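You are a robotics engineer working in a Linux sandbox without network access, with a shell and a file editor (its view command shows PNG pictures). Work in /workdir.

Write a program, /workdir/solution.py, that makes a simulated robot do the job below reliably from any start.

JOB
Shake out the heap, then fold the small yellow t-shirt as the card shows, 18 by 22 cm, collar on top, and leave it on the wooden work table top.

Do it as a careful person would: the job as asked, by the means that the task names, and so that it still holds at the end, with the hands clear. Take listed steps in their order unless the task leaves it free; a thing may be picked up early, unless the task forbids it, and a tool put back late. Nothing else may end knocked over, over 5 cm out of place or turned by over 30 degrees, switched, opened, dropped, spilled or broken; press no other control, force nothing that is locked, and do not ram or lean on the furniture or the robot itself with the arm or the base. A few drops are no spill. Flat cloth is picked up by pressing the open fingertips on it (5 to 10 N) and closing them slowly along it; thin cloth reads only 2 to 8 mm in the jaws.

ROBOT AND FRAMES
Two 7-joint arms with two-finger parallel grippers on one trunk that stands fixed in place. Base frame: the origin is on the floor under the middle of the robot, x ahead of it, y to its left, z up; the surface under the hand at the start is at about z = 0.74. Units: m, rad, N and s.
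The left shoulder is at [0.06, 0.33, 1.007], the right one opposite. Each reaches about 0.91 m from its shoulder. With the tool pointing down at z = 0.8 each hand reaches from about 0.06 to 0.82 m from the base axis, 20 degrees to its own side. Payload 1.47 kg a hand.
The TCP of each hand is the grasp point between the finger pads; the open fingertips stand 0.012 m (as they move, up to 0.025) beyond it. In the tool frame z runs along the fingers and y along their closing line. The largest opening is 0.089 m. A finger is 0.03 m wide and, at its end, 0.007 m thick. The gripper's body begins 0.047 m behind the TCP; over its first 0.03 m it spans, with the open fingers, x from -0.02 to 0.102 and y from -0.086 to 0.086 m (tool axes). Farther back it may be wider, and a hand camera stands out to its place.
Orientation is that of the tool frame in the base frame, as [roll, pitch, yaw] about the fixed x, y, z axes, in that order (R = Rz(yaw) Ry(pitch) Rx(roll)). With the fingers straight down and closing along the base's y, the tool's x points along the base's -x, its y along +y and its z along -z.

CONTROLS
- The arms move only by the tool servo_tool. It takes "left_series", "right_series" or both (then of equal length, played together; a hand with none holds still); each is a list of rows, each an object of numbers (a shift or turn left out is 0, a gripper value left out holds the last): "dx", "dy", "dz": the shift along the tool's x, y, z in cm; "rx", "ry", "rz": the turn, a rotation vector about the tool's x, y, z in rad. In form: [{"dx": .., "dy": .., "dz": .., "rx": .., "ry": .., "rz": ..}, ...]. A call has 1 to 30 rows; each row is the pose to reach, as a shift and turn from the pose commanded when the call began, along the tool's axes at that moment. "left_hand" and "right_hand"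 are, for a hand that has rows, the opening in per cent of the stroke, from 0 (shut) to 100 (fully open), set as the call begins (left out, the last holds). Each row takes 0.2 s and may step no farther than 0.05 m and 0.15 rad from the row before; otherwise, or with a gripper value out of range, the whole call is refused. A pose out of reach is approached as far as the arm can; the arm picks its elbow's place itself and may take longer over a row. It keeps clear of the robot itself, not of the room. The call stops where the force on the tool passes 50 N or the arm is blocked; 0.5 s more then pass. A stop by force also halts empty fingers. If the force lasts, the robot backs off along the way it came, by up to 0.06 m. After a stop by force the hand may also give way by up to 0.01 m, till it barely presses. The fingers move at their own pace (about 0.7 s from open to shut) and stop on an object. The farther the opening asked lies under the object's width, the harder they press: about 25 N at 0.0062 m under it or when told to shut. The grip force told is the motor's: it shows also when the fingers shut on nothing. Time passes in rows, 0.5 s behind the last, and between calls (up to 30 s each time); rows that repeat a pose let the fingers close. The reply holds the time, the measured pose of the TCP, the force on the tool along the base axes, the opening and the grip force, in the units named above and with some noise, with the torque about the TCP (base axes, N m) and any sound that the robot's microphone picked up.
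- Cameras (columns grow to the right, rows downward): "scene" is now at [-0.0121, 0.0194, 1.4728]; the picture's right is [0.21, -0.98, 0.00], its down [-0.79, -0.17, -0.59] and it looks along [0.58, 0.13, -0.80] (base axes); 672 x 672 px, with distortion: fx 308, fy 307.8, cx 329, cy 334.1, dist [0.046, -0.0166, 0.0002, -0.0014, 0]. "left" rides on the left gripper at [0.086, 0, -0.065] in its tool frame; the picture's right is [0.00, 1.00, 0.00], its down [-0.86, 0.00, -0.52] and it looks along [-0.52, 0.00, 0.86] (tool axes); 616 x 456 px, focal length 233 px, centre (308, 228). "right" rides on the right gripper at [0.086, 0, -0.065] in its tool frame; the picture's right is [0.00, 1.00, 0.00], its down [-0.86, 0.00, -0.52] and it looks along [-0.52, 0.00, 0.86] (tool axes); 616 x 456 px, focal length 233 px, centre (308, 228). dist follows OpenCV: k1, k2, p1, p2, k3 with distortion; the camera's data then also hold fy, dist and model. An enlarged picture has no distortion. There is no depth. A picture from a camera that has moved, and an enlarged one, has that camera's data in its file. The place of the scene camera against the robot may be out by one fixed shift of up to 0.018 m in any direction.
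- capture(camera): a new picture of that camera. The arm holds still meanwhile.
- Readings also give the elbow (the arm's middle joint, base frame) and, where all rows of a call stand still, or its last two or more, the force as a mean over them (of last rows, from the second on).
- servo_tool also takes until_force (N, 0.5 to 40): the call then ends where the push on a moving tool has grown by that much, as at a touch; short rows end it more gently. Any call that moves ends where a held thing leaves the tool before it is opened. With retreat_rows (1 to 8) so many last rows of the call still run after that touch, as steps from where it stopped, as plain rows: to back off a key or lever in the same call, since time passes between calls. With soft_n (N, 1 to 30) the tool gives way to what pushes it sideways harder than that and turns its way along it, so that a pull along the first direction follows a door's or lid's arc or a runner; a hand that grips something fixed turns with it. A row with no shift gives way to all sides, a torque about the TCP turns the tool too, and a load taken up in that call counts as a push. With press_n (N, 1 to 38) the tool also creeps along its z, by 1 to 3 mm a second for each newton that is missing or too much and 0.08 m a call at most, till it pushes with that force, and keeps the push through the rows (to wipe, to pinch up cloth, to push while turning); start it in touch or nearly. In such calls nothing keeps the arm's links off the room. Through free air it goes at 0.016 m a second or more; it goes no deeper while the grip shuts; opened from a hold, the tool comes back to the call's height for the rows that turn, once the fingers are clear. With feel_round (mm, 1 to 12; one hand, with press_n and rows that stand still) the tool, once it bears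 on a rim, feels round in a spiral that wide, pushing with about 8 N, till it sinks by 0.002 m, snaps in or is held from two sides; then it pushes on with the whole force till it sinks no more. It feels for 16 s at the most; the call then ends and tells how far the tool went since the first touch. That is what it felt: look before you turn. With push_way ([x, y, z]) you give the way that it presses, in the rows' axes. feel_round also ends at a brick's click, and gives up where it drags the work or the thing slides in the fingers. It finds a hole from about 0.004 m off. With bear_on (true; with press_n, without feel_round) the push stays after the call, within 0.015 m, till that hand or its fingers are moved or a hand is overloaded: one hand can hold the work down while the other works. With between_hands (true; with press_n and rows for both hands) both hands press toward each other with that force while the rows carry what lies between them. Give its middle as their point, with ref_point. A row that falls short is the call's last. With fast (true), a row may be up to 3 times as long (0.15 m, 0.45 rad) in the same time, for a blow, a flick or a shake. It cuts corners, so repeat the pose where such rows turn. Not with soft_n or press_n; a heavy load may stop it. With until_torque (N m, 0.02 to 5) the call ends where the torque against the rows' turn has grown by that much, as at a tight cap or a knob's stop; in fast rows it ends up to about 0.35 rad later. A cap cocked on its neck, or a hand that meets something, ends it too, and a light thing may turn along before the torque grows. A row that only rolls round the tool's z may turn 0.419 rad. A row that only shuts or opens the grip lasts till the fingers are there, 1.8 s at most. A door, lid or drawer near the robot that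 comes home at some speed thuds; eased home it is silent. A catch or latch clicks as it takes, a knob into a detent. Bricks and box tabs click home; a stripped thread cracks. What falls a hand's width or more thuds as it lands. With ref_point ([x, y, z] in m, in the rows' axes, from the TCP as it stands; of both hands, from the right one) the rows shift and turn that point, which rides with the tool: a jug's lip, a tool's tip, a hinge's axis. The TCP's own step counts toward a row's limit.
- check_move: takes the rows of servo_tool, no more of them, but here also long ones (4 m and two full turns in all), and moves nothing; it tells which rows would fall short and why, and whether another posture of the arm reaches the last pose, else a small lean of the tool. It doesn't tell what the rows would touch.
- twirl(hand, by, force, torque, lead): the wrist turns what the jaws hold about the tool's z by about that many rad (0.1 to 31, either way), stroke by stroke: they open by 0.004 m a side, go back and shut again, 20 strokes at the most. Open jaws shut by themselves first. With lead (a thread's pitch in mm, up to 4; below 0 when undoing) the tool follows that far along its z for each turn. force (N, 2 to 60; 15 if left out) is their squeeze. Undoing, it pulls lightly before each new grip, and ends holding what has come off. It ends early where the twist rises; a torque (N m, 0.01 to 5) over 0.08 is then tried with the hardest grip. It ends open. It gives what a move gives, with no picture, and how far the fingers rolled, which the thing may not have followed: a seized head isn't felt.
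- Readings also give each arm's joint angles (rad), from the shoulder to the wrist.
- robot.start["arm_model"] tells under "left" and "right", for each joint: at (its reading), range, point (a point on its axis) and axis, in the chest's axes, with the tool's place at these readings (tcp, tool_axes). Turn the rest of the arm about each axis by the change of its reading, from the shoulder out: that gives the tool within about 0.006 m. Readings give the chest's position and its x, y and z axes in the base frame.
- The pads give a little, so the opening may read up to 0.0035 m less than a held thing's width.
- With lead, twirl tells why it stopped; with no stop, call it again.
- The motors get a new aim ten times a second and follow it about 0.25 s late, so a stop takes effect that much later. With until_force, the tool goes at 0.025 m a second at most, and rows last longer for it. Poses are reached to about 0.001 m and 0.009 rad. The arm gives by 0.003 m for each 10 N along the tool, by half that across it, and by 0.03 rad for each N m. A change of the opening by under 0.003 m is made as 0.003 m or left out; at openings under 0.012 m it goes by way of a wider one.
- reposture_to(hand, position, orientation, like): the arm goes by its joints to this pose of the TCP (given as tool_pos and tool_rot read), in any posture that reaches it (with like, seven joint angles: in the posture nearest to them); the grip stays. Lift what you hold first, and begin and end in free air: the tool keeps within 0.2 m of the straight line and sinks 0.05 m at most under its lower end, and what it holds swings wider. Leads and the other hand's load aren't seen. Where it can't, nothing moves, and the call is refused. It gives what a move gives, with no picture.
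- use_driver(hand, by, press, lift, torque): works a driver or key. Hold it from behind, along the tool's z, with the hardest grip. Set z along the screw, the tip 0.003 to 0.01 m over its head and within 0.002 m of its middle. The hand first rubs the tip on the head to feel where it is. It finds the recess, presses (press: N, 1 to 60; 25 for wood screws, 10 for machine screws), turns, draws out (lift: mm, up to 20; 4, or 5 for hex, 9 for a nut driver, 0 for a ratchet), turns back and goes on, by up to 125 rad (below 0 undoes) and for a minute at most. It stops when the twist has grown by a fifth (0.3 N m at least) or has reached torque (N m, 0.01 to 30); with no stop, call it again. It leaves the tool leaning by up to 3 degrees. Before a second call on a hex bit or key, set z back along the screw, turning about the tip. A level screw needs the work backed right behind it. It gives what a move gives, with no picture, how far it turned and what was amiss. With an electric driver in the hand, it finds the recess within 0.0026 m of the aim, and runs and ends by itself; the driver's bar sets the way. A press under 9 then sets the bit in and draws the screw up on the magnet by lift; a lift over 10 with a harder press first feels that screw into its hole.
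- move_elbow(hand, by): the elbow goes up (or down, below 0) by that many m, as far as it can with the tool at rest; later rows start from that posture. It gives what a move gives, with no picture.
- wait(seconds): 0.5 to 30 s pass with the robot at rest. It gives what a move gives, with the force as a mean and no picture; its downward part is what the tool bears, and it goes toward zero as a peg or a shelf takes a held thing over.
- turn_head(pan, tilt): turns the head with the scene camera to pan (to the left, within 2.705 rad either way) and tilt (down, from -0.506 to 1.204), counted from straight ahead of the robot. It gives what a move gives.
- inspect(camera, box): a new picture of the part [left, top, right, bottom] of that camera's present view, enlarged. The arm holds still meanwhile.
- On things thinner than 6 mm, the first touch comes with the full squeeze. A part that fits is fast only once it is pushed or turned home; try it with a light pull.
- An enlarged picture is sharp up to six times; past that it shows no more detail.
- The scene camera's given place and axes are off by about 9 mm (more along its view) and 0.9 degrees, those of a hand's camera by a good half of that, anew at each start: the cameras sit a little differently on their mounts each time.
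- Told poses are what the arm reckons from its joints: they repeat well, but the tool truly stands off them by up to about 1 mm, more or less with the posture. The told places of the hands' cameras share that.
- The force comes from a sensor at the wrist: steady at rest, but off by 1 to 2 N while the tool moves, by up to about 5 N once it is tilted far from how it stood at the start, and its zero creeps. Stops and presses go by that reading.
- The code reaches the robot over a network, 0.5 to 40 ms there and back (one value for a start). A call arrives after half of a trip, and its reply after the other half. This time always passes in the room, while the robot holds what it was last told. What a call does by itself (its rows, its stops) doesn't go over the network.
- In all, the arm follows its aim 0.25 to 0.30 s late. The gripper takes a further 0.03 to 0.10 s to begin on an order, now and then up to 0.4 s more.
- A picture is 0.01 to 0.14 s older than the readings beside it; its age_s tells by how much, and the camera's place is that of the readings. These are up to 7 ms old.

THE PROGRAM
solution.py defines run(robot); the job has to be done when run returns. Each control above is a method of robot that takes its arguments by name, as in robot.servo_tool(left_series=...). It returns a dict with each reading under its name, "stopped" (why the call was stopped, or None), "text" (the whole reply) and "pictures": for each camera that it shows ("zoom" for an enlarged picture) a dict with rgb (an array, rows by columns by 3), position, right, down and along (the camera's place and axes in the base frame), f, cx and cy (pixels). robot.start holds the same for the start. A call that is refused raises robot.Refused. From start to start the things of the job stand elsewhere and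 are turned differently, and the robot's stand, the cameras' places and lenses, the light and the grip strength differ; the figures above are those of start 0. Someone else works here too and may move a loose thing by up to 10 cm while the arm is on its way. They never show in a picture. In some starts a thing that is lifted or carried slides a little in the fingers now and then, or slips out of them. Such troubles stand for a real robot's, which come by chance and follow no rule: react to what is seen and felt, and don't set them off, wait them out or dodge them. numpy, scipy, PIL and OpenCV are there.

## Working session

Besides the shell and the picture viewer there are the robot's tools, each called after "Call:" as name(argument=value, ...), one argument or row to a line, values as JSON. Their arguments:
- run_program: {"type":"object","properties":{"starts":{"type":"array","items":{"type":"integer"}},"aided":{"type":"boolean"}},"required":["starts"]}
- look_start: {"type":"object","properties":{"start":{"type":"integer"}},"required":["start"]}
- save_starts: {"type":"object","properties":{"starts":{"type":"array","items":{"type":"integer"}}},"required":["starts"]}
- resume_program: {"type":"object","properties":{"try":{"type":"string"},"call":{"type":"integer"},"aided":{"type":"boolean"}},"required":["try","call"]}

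Start 0 reads:
time: 0.0
left_tool_pos: [0.4525, 0.0978, 1.0473]
left_tool_rot: [-3.141, 0.0, -3.14]
left_wrist_force: [0.2, -0.1, 0.0]
left_torque: [0.02, 0.02, 0.0]
left_grip_width: 0.0888
left_grasp_force: 0.1
left_joint angles: [0.483, -0.079, 0.049, 1.899, 0.003, 1.323, -2.609]
left_elbow: [0.0851, 0.314, 1.303]
right_tool_pos: [0.4871, -0.3084, 0.9851]
right_tool_rot: [-3.142, 0.0, -3.142]
right_wrist_force: [0.0, 0.0, -0.2]
right_torque: [0.0, 0.0, -0.01]
right_grip_width: 0.0888
right_grasp_force: 0.0
right_joint angles: [1.401, -0.473, -1.176, 2.129, -0.461, 1.243, -2.716]
right_elbow: [0.088, -0.4521, 1.2771]
chest position: [0.0, -0.0, 1.0069]
chest axes: [[1.0, 0.0, 0.0], [0.0, 1.0, 0.0], [0.0, 0.0, 1.0]]
head pan, tilt: [0.213, 0.934]
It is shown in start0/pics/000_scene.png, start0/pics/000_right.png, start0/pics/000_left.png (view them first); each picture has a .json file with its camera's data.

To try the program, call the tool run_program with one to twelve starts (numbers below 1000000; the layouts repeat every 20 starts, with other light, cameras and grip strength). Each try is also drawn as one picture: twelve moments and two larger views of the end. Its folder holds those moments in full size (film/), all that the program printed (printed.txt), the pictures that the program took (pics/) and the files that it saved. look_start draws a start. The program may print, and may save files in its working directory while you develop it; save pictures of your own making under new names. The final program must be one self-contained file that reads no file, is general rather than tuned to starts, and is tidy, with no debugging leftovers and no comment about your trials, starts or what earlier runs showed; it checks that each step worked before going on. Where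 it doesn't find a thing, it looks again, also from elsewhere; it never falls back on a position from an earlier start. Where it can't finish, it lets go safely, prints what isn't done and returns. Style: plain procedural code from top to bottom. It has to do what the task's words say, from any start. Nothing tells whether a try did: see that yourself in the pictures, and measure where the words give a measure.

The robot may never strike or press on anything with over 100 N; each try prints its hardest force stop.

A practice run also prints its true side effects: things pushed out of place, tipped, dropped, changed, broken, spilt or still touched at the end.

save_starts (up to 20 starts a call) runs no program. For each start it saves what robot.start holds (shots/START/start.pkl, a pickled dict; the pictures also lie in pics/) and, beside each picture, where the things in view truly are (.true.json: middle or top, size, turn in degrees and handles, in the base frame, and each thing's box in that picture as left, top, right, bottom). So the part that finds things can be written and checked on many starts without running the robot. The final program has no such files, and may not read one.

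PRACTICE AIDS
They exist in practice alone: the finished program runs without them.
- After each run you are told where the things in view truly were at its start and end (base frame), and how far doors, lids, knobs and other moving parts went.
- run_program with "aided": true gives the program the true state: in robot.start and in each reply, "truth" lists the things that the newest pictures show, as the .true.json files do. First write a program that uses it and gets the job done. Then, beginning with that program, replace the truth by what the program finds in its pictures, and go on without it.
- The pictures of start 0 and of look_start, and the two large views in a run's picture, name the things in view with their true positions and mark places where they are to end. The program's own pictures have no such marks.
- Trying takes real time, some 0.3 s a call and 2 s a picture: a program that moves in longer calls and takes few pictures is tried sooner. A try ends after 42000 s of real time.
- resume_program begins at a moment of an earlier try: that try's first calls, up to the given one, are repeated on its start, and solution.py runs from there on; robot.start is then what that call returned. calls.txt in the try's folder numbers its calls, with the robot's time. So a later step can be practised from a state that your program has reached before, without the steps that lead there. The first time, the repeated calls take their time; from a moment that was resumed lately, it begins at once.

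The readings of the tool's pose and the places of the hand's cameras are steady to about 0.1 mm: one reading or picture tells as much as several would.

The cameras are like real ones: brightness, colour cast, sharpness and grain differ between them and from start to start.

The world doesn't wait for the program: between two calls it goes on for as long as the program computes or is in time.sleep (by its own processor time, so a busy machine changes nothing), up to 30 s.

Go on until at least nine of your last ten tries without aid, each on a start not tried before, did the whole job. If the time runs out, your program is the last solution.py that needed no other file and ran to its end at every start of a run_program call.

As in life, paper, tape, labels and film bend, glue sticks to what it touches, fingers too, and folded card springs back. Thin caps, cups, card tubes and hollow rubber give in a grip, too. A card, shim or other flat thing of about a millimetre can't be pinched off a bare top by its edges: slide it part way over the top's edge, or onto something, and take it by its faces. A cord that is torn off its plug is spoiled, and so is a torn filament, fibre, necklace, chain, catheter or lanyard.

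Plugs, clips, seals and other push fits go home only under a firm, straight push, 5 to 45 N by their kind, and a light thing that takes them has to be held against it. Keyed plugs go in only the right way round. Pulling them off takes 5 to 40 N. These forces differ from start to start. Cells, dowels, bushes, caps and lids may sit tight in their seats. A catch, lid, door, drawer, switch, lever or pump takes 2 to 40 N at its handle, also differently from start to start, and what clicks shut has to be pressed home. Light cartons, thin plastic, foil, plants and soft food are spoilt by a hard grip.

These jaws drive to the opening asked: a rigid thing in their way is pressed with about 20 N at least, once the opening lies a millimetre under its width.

```bash
cd /workdir; ls -laR . | head -50; cat start0/pics/*.json; nproc; free -g; python3 -c "import numpy, scipy, cv2; print(numpy.__version__, scipy.__version__, cv2.__version__)"
```

```text
.:
total 16
drwxr-xr-x  4 agent agent 4096 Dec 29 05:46 .
drwxr-xr-x 22 root  root  4096 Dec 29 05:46 ..
drwxr-xr-x  2 agent agent 4096 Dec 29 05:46 pics
drwxr-xr-x  3 agent agent 4096 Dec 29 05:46 start0

./pics:
total 8
drwxr-xr-x 2 agent agent 4096 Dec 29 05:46 .
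drwxr-xr-x 4 agent agent 4096 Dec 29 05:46 ..

./start0:
total 12
drwxr-xr-x 3 agent agent 4096 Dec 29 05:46 .
drwxr-xr-x 4 agent agent 4096 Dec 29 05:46 ..
drwxr-xr-x 2 agent agent 4096 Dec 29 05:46 pics

./start0/pics:
total 1492
drwxr-xr-x 2 agent agent   4096 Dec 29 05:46 .
drwxr-xr-x 3 agent agent   4096 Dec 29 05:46 ..
-rw-r--r-- 1 agent agent    195 Jan  1  1970 000_left.json
-rw-r--r-- 1 agent agent 418659 Jan  1  1970 000_left.png
-rw-r--r-- 1 agent agent    196 Jan  1  1970 000_right.json
-rw-r--r-- 1 agent agent 397942 Jan  1  1970 000_right.png
-rw-r--r-- 1 agent agent    276 Jan  1  1970 000_scene.json
-rw-r--r-- 1 agent agent 682140 Jan  1  1970 000_scene.png
{"position": [0.3668, 0.0977, 1.1114], "right": [-0.0026, 1.0, 0.0007], "down": [0.8567, 0.0019, 0.5158], "along": [0.5158, 0.0019, -0.8567], "f": 232.9, "cx": 308.0, "cy": 228.0, "age_s": 0.111}{"position": [0.4013, -0.3082, 1.0499], "right": [-0.0006, 1.0, 0.0007], "down": [0.8564, 0.0002, 0.5163], "along": [0.5163, 0.0009, -0.8564], "f": 232.9, "cx": 308.0, "cy": 228.0, "age_s": 0.088}{"position": [-0.0121, 0.0194, 1.4728], "right": [0.2107, -0.9775, 0.0], "down": [-0.7857, -0.1694, -0.595], "along": [0.5816, 0.1254, -0.8037], "f": 308.0, "cx": 329.0, "cy": 334.1, "fy": 307.8, "dist": [0.046, -0.0166, 0.0002, -0.0014, 0], "model": "radial", "age_s": 0.109}2
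               total        used        free      shared  buff/cache   available
Mem:               3           0           3           0           0           3
Swap:              0           0           0
2.3.5 1.16.1 4.12.0
```

View /workdir/start0/pics/000_scene.png

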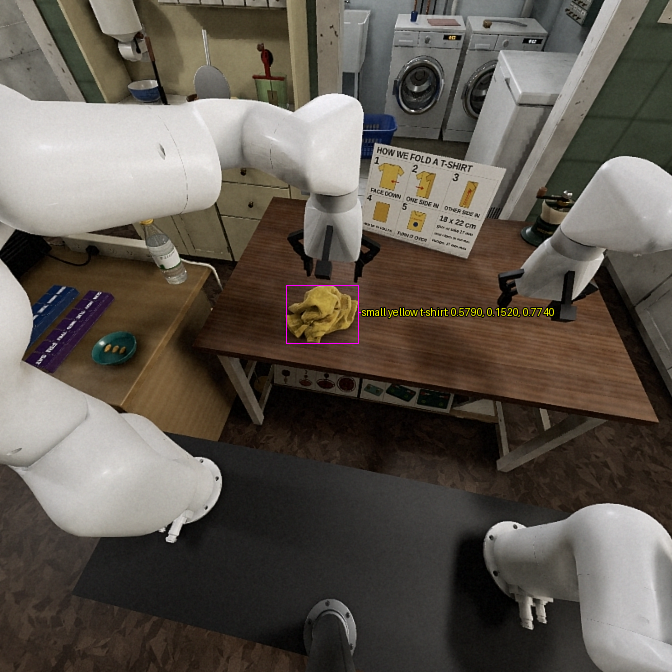

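View /workdir/start0/pics/000_left.png

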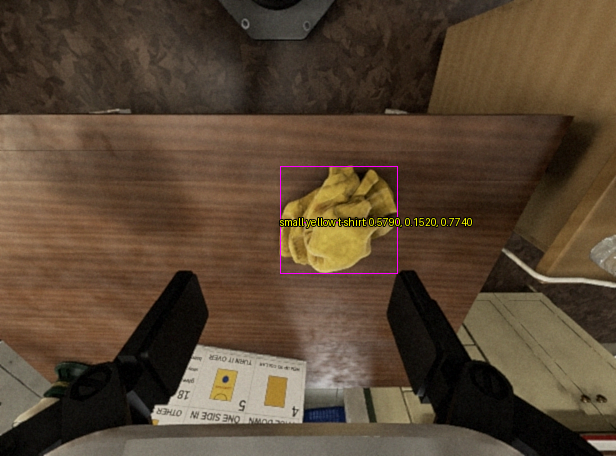

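View /workdir/start0/pics/000_right.png

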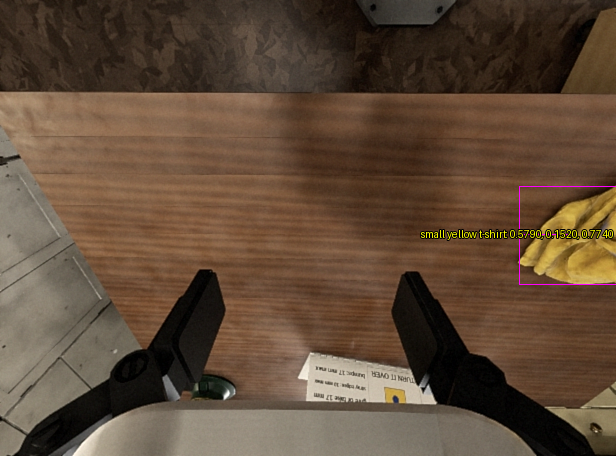

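```bash
cd /workdir; cat > solution.py <<'E'
def run(robot):
    print({k:(v if k!='pictures' else list(v)) for k,v in robot.start.items()})
    r=robot.inspect(camera="scene", box=[355,130,515,270])
    print(r['text'])
    r=robot.inspect(camera="scene", box=[420,190,500,270])
    r=robot.inspect(camera="scene", box=[360,180,440,260])
    r=robot.inspect(camera="scene", box=[270,265,370,365])
E
```

```text
(no output)
```

Call:
run_program(
  starts=[0],
  aided=true,
)

```text
start 0: the program ran to its end; ended at 0 s after 4 calls; force stops 0; side effects: none; picture: runs/001_start0/film.png
truly, at the start (base frame, m): wooden work table top top [0.805, -0.105, 0.74], turned -90.0 degrees; small yellow t-shirt middle [0.579, 0.152, 0.774], its own corners (two of the hem, then the upper outer ends) [[0.648, 0.152, 0.742], [0.591, 0.152, 0.741], [0.55, 0.246, 0.741], [0.638, 0.07, 0.745]], the middle of its top edge [0.488, 0.157, 0.741], 21% lying open
truly, at the end (base frame, m): wooden work table top top [0.805, -0.105, 0.74], turned -90.0 degrees; small yellow t-shirt middle [0.579, 0.152, 0.774], its own corners (two of the hem, then the upper outer ends) [[0.648, 0.152, 0.742], [0.591, 0.152, 0.741], [0.55, 0.246, 0.741], [0.638, 0.07, 0.745]], the middle of its top edge [0.488, 0.157, 0.741], 21% lying open
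ight_wrist_force': [0.0, 0.0, -0.2], 'right_torque': [0.0, 0.0, -0.01], 'right_grip_width': 0.0888, 'right_grasp_force': 0.0, 'right_joint angles': [1.401, -0.473, -1.176, 2.129, -0.461, 1.243, -2.716], 'right_elbow': [0.088, -0.4521, 1.2771], 'chest position': [0.0, -0.0, 1.0069], 'chest axes': [[1.0, 0.0, 0.0], [0.0, 1.0, 0.0], [0.0, 0.0, 1.0]], 'head pan, tilt': [0.213, 0.934], 'truth': [{'name': 'wooden work table top', 'top': [0.805, -0.105, 0.74], 'size': [1.18, 0.78], 'yaw': -90.0}, {'name': 'small yellow t-shirt', 'centre': [0.579, 0.152, 0.774], 'corners': [[0.589, 0.261, 0.749], [0.478, 0.176, 0.742], [0.654, 0.049, 0.746], [0.686, 0.132, 0.753]], 'top_z': 0.86, 'own_corners': [[0.648, 0.152, 0.742], [0.591, 0.152, 0.741], [0.55, 0.246, 0.741], [0.638, 0.07, 0.745]], 'lies_open': 0.21, 'neck': [0.488, 0.157, 0.741]}], 'pictures': ['scene', 'right', 'left'], 'arm_model': {'left': {'at': [0.48293, -0.07889, 0.04904, 1.89805, 0.00436, 1.32296, -2.60839], 'range': [[-3.05433, 3.05433], [-2.02458, 2.05949], [-3.05433, 3.05433], [-0.05236, 3.15905], [-3.05433, 3.05433], [-1.65806, 3.10669], [-3.05433, 3.05433]], 'point': [[0.06, 0.33, 0.0], [0.06, 0.33, 0.0], [0.0395, 0.3407, 0.2921], [0.0846, 0.3142, 0.2962], [0.3872, 0.1362, 0.2871], [0.3872, 0.1362, 0.2871], [0.4527, 0.0977, 0.19]], 'axis': [[0.0, 0.0, -1.0], [0.4644, 0.8856, 0.0], [0.0698, -0.0366, -0.9969], [0.5071, 0.8619, 0.0039], [-0.8359, 0.4907, 0.246], [0.5062, 0.8624, -0.0004], [0.0008, -0.0001, 1.0]], 'slides': [False, False, False, False, False, False, False], 'tcp': [0.4526, 0.0977, 0.0402], 'tool_axes': [[-1.0, -0.0024, 0.0008], [-0.0024, 1.0, 0.0001], [-0.0008, 0.0001, -1.0]]}, 'right': {'at': [1.40132, -0.47316, -1.1767, 2.1293, -0.46059, 1.24198, -2.71521], 'range': [[-3.05433, 3.05433], [-2.02458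, 2.05949], [-3.05433, 3.05433], [-0.05236, 3.15905], [-3.05433, 3.05433], [-1.65806, 3.10669], [-3.05433, 3.05433]], 'point': [[0.06, -0.33, 0.0], [0.06, -0.33, 0.0], [0.0375, -0.4616, 0.2608], [0.0883, -0.4521, 0.27], [0.418, -0.34, 0.225], [0.418, -0.34, 0.225], [0.4872, -0.3085, 0.128]], 'axis': [[0.0, 0.0, 1.0], [-0.9857, 0.1686, 0.0], [-0.0768, -0.4492, 0.8901], [-0.24, 0.8749, 0.4208], [0.8614, 0.3917, -0.3232], [-0.4139, 0.9103, 0.0001], [-0.0003, 0.0, -1.0]], 'slides': [False, False, False, False, False, False, False], 'tcp': [0.4871, -0.3085, -0.0218], 'tool_axes': [[-1.0, -0.0003, 0.0003], [-0.0003, 1.0, 0.0], [-0.0003, 0.0, -1.0]]}}}
4.26 times; it has an f, cx and cy of its own
```

Call:
save_starts(
  starts=[0,1,2,3,4,5,6,7,8,9,10,11,12,13,14,15,16,17,18,19],
)

```text
shots/0: start.pkl, pics/000_scene.true.json, pics/000_right.true.json, pics/000_left.true.json
shots/1: start.pkl, pics/000_scene.true.json, pics/000_right.true.json, pics/000_left.true.json
shots/2: start.pkl, pics/000_scene.true.json, pics/000_right.true.json, pics/000_left.true.json
shots/3: start.pkl, pics/000_scene.true.json, pics/000_right.true.json, pics/000_left.true.json
shots/4: start.pkl, pics/000_scene.true.json, pics/000_right.true.json, pics/000_left.true.json
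shots/5: start.pkl, pics/000_scene.true.json, pics/000_right.true.json, pics/000_left.true.json
shots/6: start.pkl, pics/000_scene.true.json, pics/000_right.true.json, pics/000_left.true.json
shots/7: start.pkl, pics/000_scene.true.json, pics/000_right.true.json, pics/000_left.true.json
shots/8: start.pkl, pics/000_scene.true.json, pics/000_right.true.json, pics/000_left.true.json
shots/9: start.pkl, pics/000_scene.true.json, pics/000_right.true.json, pics/000_left.true.json
shots/10: start.pkl, pics/000_scene.true.json, pics/000_right.true.json, pics/000_left.true.json
shots/11: start.pkl, pics/000_scene.true.json, pics/000_right.true.json, pics/000_left.true.json
shots/12: start.pkl, pics/000_scene.true.json, pics/000_right.true.json, pics/000_left.true.json
shots/13: start.pkl, pics/000_scene.true.json, pics/000_right.true.json, pics/000_left.true.json
shots/14: start.pkl, pics/000_scene.true.json, pics/000_right.true.json, pics/000_left.true.json
shots/15: start.pkl, pics/000_scene.true.json, pics/000_right.true.json, pics/000_left.true.json
shots/16: start.pkl, pics/000_scene.true.json, pics/000_right.true.json, pics/000_left.true.json
shots/17: start.pkl, pics/000_scene.true.json, pics/000_right.true.json, pics/000_left.true.json
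shots/18: start.pkl, pics/000_scene.true.json, pics/000_right.true.json, pics/000_left.true.json
shots/19: start.pkl, pics/000_scene.true.json, pics/000_right.true.json, pics/000_left.true.json
```

```bash
cd /workdir; ls -R runs | head -40; cat runs/001_start0/calls.txt; ls shots/1 shots/1/pics; cat shots/1/pics/000_scene.true.json
```

```text
runs:
001_start0

runs/001_start0:
calls.txt
film
film.png
pics
printed.txt
solution.py

runs/001_start0/film:
00_0s.png
01_0s.png
02_0s.png
03_0s.png
04_0s.png
05_0s.png
06_0s.png
07_0s.png
08_0s.png
09_0s.png
10_0s.png
11_0s.png

runs/001_start0/pics:
000_left.json
000_left.png
000_right.json
000_right.png
000_scene.json
000_scene.png
001_zoom.json
001_zoom.png
002_zoom.json
002_zoom.png
003_zoom.json
003_zoom.png
004_zoom.json
004_zoom.png
1 0.1 s inspect
2 0.1 s inspect
3 0.2 s inspect
4 0.2 s inspect
shots/1:
pics
start.pkl

shots/1/pics:
000_left.json
000_left.png
000_left.true.json
000_right.json
000_right.png
000_right.true.json
000_scene.json
000_scene.png
000_scene.true.json
{"time_s": 0.0, "things": [{"name": "wooden work table top", "top": [0.805, -0.105, 0.74], "size": [1.18, 0.78], "yaw": -90.0}, {"name": "small yellow t-shirt", "centre": [0.591, 0.158, 0.774], "corners": [[0.516, 0.261, 0.746], [0.484, 0.178, 0.753], [0.581, 0.049, 0.749], [0.692, 0.134, 0.742]], "top_z": 0.86, "own_corners": [[0.522, 0.158, 0.742], [0.579, 0.158, 0.741], [0.62, 0.064, 0.741], [0.532, 0.24, 0.745]], "lies_open": 0.2, "neck": [0.682, 0.153, 0.741], "box": [278, 348, 362, 408]}]}
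```

View /workdir/runs/001_start0/pics/001_zoom.png

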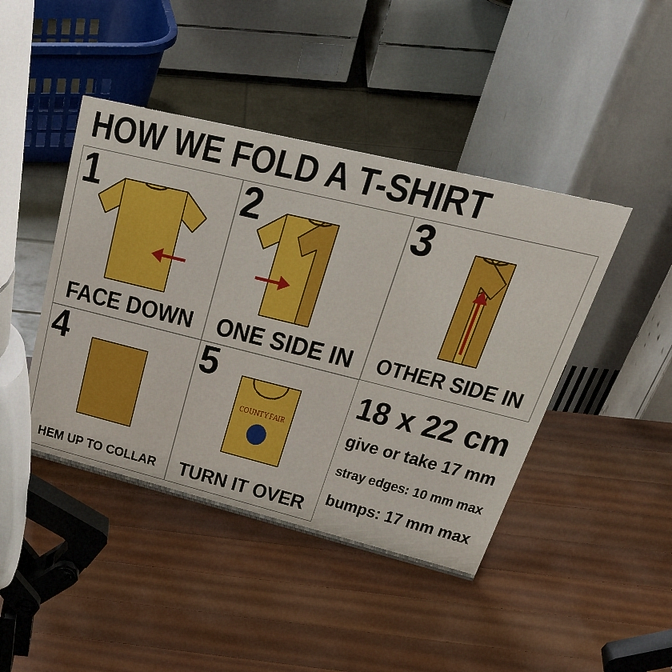

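View /workdir/runs/001_start0/pics/004_zoom.png

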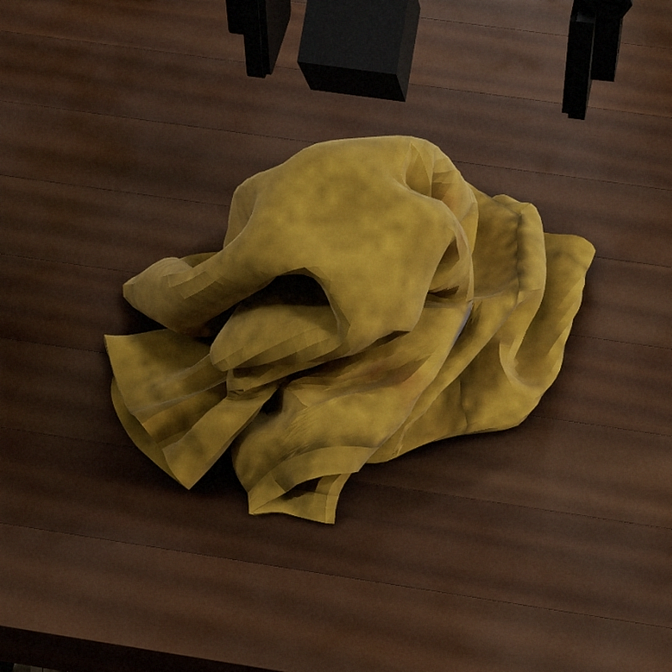

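View /workdir/runs/001_start0/film.png

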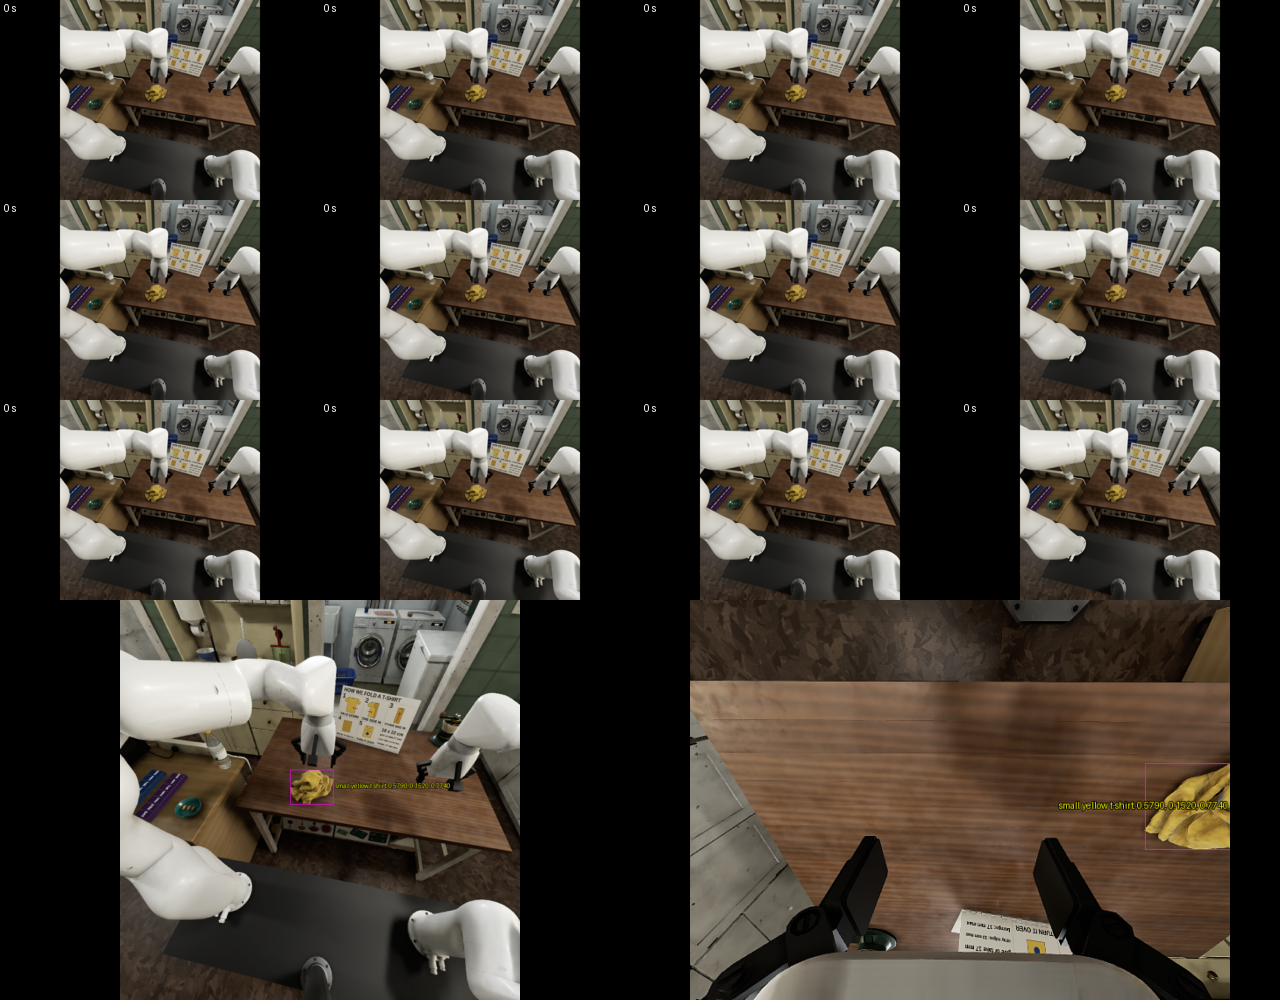

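```bash
cd /workdir; mkdir -p tmp; cat > tmp/sheet.py <<'E'
import pickle, numpy as np, cv2, json
ims=[]
for i in range(20):
    s=pickle.load(open(f'shots/{i}/start.pkl','rb'))
    t=json.load(open(f'shots/{i}/pics/000_scene.true.json'))
    print(i, s['left_tool_pos'], s['right_tool_pos'], s['head pan, tilt'], s['chest position'], np.round(s['pictures']['scene']['position'],3))
    for th in t['things']: print('    ', {k:v for k,v in th.items() if k not in ('corners',)})
    im=s['pictures']['scene']['rgb'][60:500, 120:672].copy()
    cv2.putText(im,str(i),(5,30),0,1,(255,0,0),2)
    ims.append(im)
for k in range(2):
    S=np.vstack([np.hstack(ims[k*10+r*3:k*10+r*3+3]) for r in range(3)])
    cv2.imwrite(f'tmp/sheet{k}.png',S[...,::-1])
print(s.keys()); print({k:v for k,v in s['pictures']['scene'].items() if k!='rgb'})
E
python3 tmp/sheet.py
```

```text
0 [0.4525, 0.0978, 1.0473] [0.4871, -0.3084, 0.9851] [0.213, 0.934] [0.0, -0.0, 1.0069] [-0.012  0.019  1.473]
     {'name': 'wooden work table top', 'top': [0.805, -0.105, 0.74], 'size': [1.18, 0.78], 'yaw': -90.0}
     {'name': 'small yellow t-shirt', 'centre': [0.579, 0.152, 0.774], 'top_z': 0.86, 'own_corners': [[0.648, 0.152, 0.742], [0.591, 0.152, 0.741], [0.55, 0.246, 0.741], [0.638, 0.07, 0.745]], 'lies_open': 0.21, 'neck': [0.488, 0.157, 0.741], 'box': [286, 285, 358, 343]}
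1 [0.4471, 0.1198, 0.9861] [0.546, -0.351, 1.007] [0.183, 0.75] [-0.0, 0.0001, 1.0071] [0.002 0.019 1.491]
     {'name': 'wooden work table top', 'top': [0.805, -0.105, 0.74], 'size': [1.18, 0.78], 'yaw': -90.0}
     {'name': 'small yellow t-shirt', 'centre': [0.591, 0.158, 0.774], 'top_z': 0.86, 'own_corners': [[0.522, 0.158, 0.742], [0.579, 0.158, 0.741], [0.62, 0.064, 0.741], [0.532, 0.24, 0.745]], 'lies_open': 0.2, 'neck': [0.682, 0.153, 0.741], 'box': [278, 348, 362, 408]}
2 [0.4445, 0.1279, 1.0191] [0.4837, -0.326, 0.9786] [0.18, 0.93] [-0.0, -0.0, 1.0071] [-0.011  0.016  1.473]
     {'name': 'wooden work table top', 'top': [0.805, -0.105, 0.74], 'size': [1.18, 0.78], 'yaw': -90.0}
     {'name': 'small yellow t-shirt', 'centre': [0.591, 0.158, 0.774], 'top_z': 0.86, 'own_corners': [[0.522, 0.158, 0.742], [0.579, 0.158, 0.741], [0.62, 0.064, 0.741], [0.532, 0.24, 0.745]], 'lies_open': 0.2, 'neck': [0.682, 0.153, 0.741], 'box': [287, 284, 355, 340]}
3 [0.4484, 0.1152, 1.0459] [0.4253, -0.1846, 1.0504] [0.131, 0.874] [0.0001, -0.0001, 1.0069] [-0.006  0.013  1.478]
     {'name': 'wooden work table top', 'top': [0.805, -0.105, 0.74], 'size': [1.18, 0.78], 'yaw': -90.0}
     {'name': 'small yellow t-shirt', 'centre': [0.579, 0.152, 0.774], 'top_z': 0.86, 'own_corners': [[0.648, 0.152, 0.742], [0.591, 0.152, 0.741], [0.55, 0.246, 0.741], [0.638, 0.07, 0.745]], 'lies_open': 0.21, 'neck': [0.488, 0.157, 0.741], 'box': [282, 307, 348, 360]}
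4 [0.4948, 0.1127, 0.976] [0.4252, -0.2603, 1.0245] [0.154, 0.853] [0.0, 0.0001, 1.007] [-0.005  0.015  1.48 ]
     {'name': 'wooden work table top', 'top': [0.805, -0.105, 0.74], 'size': [1.18, 0.78], 'yaw': -90.0}
     {'name': 'small yellow t-shirt', 'centre': [0.579, 0.152, 0.774], 'top_z': 0.86, 'own_corners': [[0.648, 0.152, 0.742], [0.591, 0.152, 0.741], [0.55, 0.246, 0.741], [0.638, 0.07, 0.745]], 'lies_open': 0.21, 'neck': [0.488, 0.157, 0.741], 'box': [286, 312, 350, 363]}
5 [0.437, 0.1516, 0.9905] [0.4113, -0.213, 1.0741] [0.077, 0.637] [-0.0001, -0.0002, 1.0069] [0.01  0.009 1.503]
     {'name': 'wooden work table top', 'top': [0.805, -0.105, 0.74], 'size': [1.18, 0.78], 'yaw': -90.0}
     {'name': 'small yellow t-shirt', 'centre': [0.591, 0.158, 0.774], 'top_z': 0.86, 'own_corners': [[0.522, 0.158, 0.742], [0.579, 0.158, 0.741], [0.62, 0.064, 0.741], [0.532, 0.24, 0.745]], 'lies_open': 0.2, 'neck': [0.682, 0.153, 0.741], 'box': [263, 383, 334, 443]}
6 [0.4406, 0.1418, 1.0097] [0.4121, -0.2103, 1.0515] [0.14, 0.806] [0.0002, -0.0001, 1.0069] [-1.000e-03  1.400e-02  1.485e+00]
     {'name': 'wooden work table top', 'top': [0.805, -0.105, 0.74], 'size': [1.18, 0.78], 'yaw': -90.0}
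     {'name': 'small yellow t-shirt', 'centre': [0.591, 0.158, 0.774], 'top_z': 0.86, 'own_corners': [[0.522, 0.158, 0.742], [0.579, 0.158, 0.741], [0.62, 0.064, 0.741], [0.532, 0.24, 0.745]], 'lies_open': 0.2, 'neck': [0.682, 0.153, 0.741], 'box': [263, 320, 347, 386]}
7 [0.3809, 0.0918, 1.08] [0.4754, -0.3004, 1.0339] [0.061, 0.869] [0.0, -0.0, 1.0073] [-0.005  0.006  1.479]
     {'name': 'wooden work table top', 'top': [0.805, -0.105, 0.74], 'size': [1.18, 0.78], 'yaw': -90.0}
     {'name': 'small yellow t-shirt', 'centre': [0.579, 0.152, 0.774], 'top_z': 0.86, 'own_corners': [[0.648, 0.152, 0.742], [0.591, 0.152, 0.741], [0.55, 0.246, 0.741], [0.638, 0.07, 0.745]], 'lies_open': 0.21, 'neck': [0.488, 0.157, 0.741], 'box': [260, 316, 327, 370]}
8 [0.4299, 0.1718, 1.0077] [0.4042, -0.2248, 1.0799] [0.229, 0.925] [0.0001, 0.0001, 1.0069] [-0.012  0.021  1.474]
     {'name': 'wooden work table top', 'top': [0.805, -0.105, 0.74], 'size': [1.18, 0.78], 'yaw': -90.0}
     {'name': 'small yellow t-shirt', 'centre': [0.591, 0.158, 0.774], 'top_z': 0.86, 'own_corners': [[0.522, 0.158, 0.742], [0.579, 0.158, 0.741], [0.62, 0.064, 0.741], [0.532, 0.24, 0.745]], 'lies_open': 0.2, 'neck': [0.682, 0.153, 0.741], 'box': [283, 285, 358, 345]}
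9 [0.4292, 0.1736, 0.9999] [0.421, -0.271, 1.0681] [0.108, 0.731] [0.0001, -0.0001, 1.007] [0.004 0.012 1.493]
     {'name': 'wooden work table top', 'top': [0.805, -0.105, 0.74], 'size': [1.18, 0.78], 'yaw': -90.0}
     {'name': 'small yellow t-shirt', 'centre': [0.591, 0.158, 0.774], 'top_z': 0.86, 'own_corners': [[0.522, 0.158, 0.742], [0.579, 0.158, 0.741], [0.62, 0.064, 0.741], [0.532, 0.24, 0.745]], 'lies_open': 0.2, 'neck': [0.682, 0.153, 0.741], 'box': [260, 349, 334, 411]}
10 [0.441, 0.1395, 1.0322] [0.4064, -0.2219, 1.0714] [0.185, 0.677] [0.0002, -0.0, 1.0071] [0.006 0.02  1.499]
     {'name': 'wooden work table top', 'top': [0.805, -0.105, 0.74], 'size': [1.18, 0.78], 'yaw': -90.0}
     {'name': 'small yellow t-shirt', 'centre': [0.591, 0.158, 0.774], 'top_z': 0.86, 'own_corners': [[0.522, 0.158, 0.742], [0.579, 0.158, 0.741], [0.62, 0.064, 0.741], [0.532, 0.24, 0.745]], 'lies_open': 0.2, 'neck': [0.682, 0.153, 0.741], 'box': [282, 368, 356, 432]}
11 [0.4331, 0.1621, 1.0208] [0.4059, -0.2218, 1.0805] [0.232, 0.712] [-0.0001, -0.0001, 1.007] [0.003 0.025 1.495]
     {'name': 'wooden work table top', 'top': [0.805, -0.105, 0.74], 'size': [1.18, 0.78], 'yaw': -90.0}
     {'name': 'small yellow t-shirt', 'centre': [0.579, 0.152, 0.774], 'top_z': 0.86, 'own_corners': [[0.648, 0.152, 0.742], [0.591, 0.152, 0.741], [0.55, 0.246, 0.741], [0.638, 0.07, 0.745]], 'lies_open': 0.21, 'neck': [0.488, 0.157, 0.741], 'box': [290, 362, 360, 420]}
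12 [0.383, 0.0817, 1.072] [0.4447, -0.226, 1.0601] [0.162, 0.846] [-0.0, 0.0001, 1.0069] [-0.004  0.016  1.481]
     {'name': 'wooden work table top', 'top': [0.805, -0.105, 0.74], 'size': [1.18, 0.78], 'yaw': -90.0}
     {'name': 'small yellow t-shirt', 'centre': [0.579, 0.152, 0.774], 'top_z': 0.86, 'own_corners': [[0.648, 0.152, 0.742], [0.591, 0.152, 0.741], [0.55, 0.246, 0.741], [0.638, 0.07, 0.745]], 'lies_open': 0.21, 'neck': [0.488, 0.157, 0.741], 'box': [280, 321, 361, 385]}
13 [0.4305, 0.17, 1.0622] [0.3842, -0.2582, 1.0803] [0.176, 0.878] [-0.0001, 0.0, 1.0069] [-0.007  0.017  1.478]
     {'name': 'wooden work table top', 'top': [0.805, -0.105, 0.74], 'size': [1.18, 0.78], 'yaw': -90.0}
     {'name': 'small yellow t-shirt', 'centre': [0.579, 0.152, 0.774], 'top_z': 0.86, 'own_corners': [[0.648, 0.152, 0.742], [0.591, 0.152, 0.741], [0.55, 0.246, 0.741], [0.638, 0.07, 0.745]], 'lies_open': 0.21, 'neck': [0.488, 0.157, 0.741], 'box': [284, 312, 359, 372]}
14 [0.446, 0.1239, 1.0184] [0.3955, -0.2397, 1.0774] [0.201, 0.855] [0.0001, -0.0001, 1.0071] [-0.006  0.02   1.48 ]
     {'name': 'wooden work table top', 'top': [0.805, -0.105, 0.74], 'size': [1.18, 0.78], 'yaw': -90.0}
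     {'name': 'small yellow t-shirt', 'centre': [0.591, 0.158, 0.774], 'top_z': 0.86, 'own_corners': [[0.522, 0.158, 0.742], [0.579, 0.158, 0.741], [0.62, 0.064, 0.741], [0.532, 0.24, 0.745]], 'lies_open': 0.2, 'neck': [0.682, 0.153, 0.741], 'box': [286, 303, 357, 361]}
15 [0.4529, 0.0953, 1.0247] [0.4224, -0.1891, 1.0795] [0.14, 0.867] [0.0001, 0.0, 1.0071] [-0.006  0.014  1.479]
     {'name': 'wooden work table top', 'top': [0.805, -0.105, 0.74], 'size': [1.18, 0.78], 'yaw': -90.0}
     {'name': 'small yellow t-shirt', 'centre': [0.579, 0.152, 0.774], 'top_z': 0.86, 'own_corners': [[0.648, 0.152, 0.742], [0.591, 0.152, 0.741], [0.55, 0.246, 0.741], [0.638, 0.07, 0.745]], 'lies_open': 0.21, 'neck': [0.488, 0.157, 0.741], 'box': [264, 301, 342, 363]}
16 [0.4717, 0.1389, 0.9944] [0.4797, -0.2816, 1.023] [0.122, 0.908] [0.0001, -0.0, 1.0072] [-0.009  0.011  1.475]
     {'name': 'wooden work table top', 'top': [0.805, -0.105, 0.74], 'size': [1.18, 0.78], 'yaw': -90.0}
     {'name': 'small yellow t-shirt', 'centre': [0.591, 0.158, 0.774], 'top_z': 0.86, 'own_corners': [[0.522, 0.158, 0.742], [0.579, 0.158, 0.741], [0.62, 0.064, 0.741], [0.532, 0.24, 0.745]], 'lies_open': 0.2, 'neck': [0.682, 0.153, 0.741], 'box': [270, 296, 346, 360]}
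17 [0.4444, 0.129, 1.008] [0.4149, -0.2048, 1.0215] [0.129, 0.75] [0.0001, -0.0001, 1.0071] [0.003 0.014 1.491]
     {'name': 'wooden work table top', 'top': [0.805, -0.105, 0.74], 'size': [1.18, 0.78], 'yaw': -90.0}
     {'name': 'small yellow t-shirt', 'centre': [0.579, 0.152, 0.774], 'top_z': 0.86, 'own_corners': [[0.648, 0.152, 0.742], [0.591, 0.152, 0.741], [0.55, 0.246, 0.741], [0.638, 0.07, 0.745]], 'lies_open': 0.21, 'neck': [0.488, 0.157, 0.741], 'box': [273, 344, 348, 405]}
18 [0.4528, 0.0961, 1.01] [0.4079, -0.219, 1.0672] [0.133, 0.867] [0.0, -0.0001, 1.007] [-0.006  0.013  1.479]
     {'name': 'wooden work table top', 'top': [0.805, -0.105, 0.74], 'size': [1.18, 0.78], 'yaw': -90.0}
     {'name': 'small yellow t-shirt', 'centre': [0.591, 0.158, 0.774], 'top_z': 0.86, 'own_corners': [[0.522, 0.158, 0.742], [0.579, 0.158, 0.741], [0.62, 0.064, 0.741], [0.532, 0.24, 0.745]], 'lies_open': 0.2, 'neck': [0.682, 0.153, 0.741], 'box': [275, 306, 342, 362]}
19 [0.4463, 0.1219, 1.041] [0.3937, -0.2428, 1.0451] [0.108, 0.897] [-0.0001, 0.0001, 1.0069] [-0.008  0.01   1.476]
     {'name': 'wooden work table top', 'top': [0.805, -0.105, 0.74], 'size': [1.18, 0.78], 'yaw': -90.0}
     {'name': 'small yellow t-shirt', 'centre': [0.591, 0.158, 0.774], 'top_z': 0.86, 'own_corners': [[0.522, 0.158, 0.742], [0.579, 0.158, 0.741], [0.62, 0.064, 0.741], [0.532, 0.24, 0.745]], 'lies_open': 0.2, 'neck': [0.682, 0.153, 0.741], 'box': [260, 285, 336, 350]}
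dict_keys(['stopped', 'text', 'time', 'left_tool_pos', 'left_tool_rot', 'left_wrist_force', 'left_torque', 'left_grip_width', 'left_grasp_force', 'left_joint angles', 'left_elbow', 'right_tool_pos', 'right_tool_rot', 'right_wrist_force', 'right_torque', 'right_grip_width', 'right_grasp_force', 'right_joint angles', 'right_elbow', 'chest position', 'chest axes', 'head pan, tilt', 'pictures', 'arm_model'])
{'position': array([-0.0077,  0.0103,  1.4762]), 'right': array([ 0.1086, -0.9941,  0.    ]), 'down': array([-0.777 , -0.0849, -0.6237]), 'along': array([ 0.62  ,  0.0677, -0.7817]), 'f': 310.7, 'cx': 329.0, 'cy': 334.1, 'fy': 310.5, 'dist': array([ 0.046 , -0.0166,  0.0002, -0.0014,  0.    ]), 'model': 'radial', 'age_s': 0.046}
```

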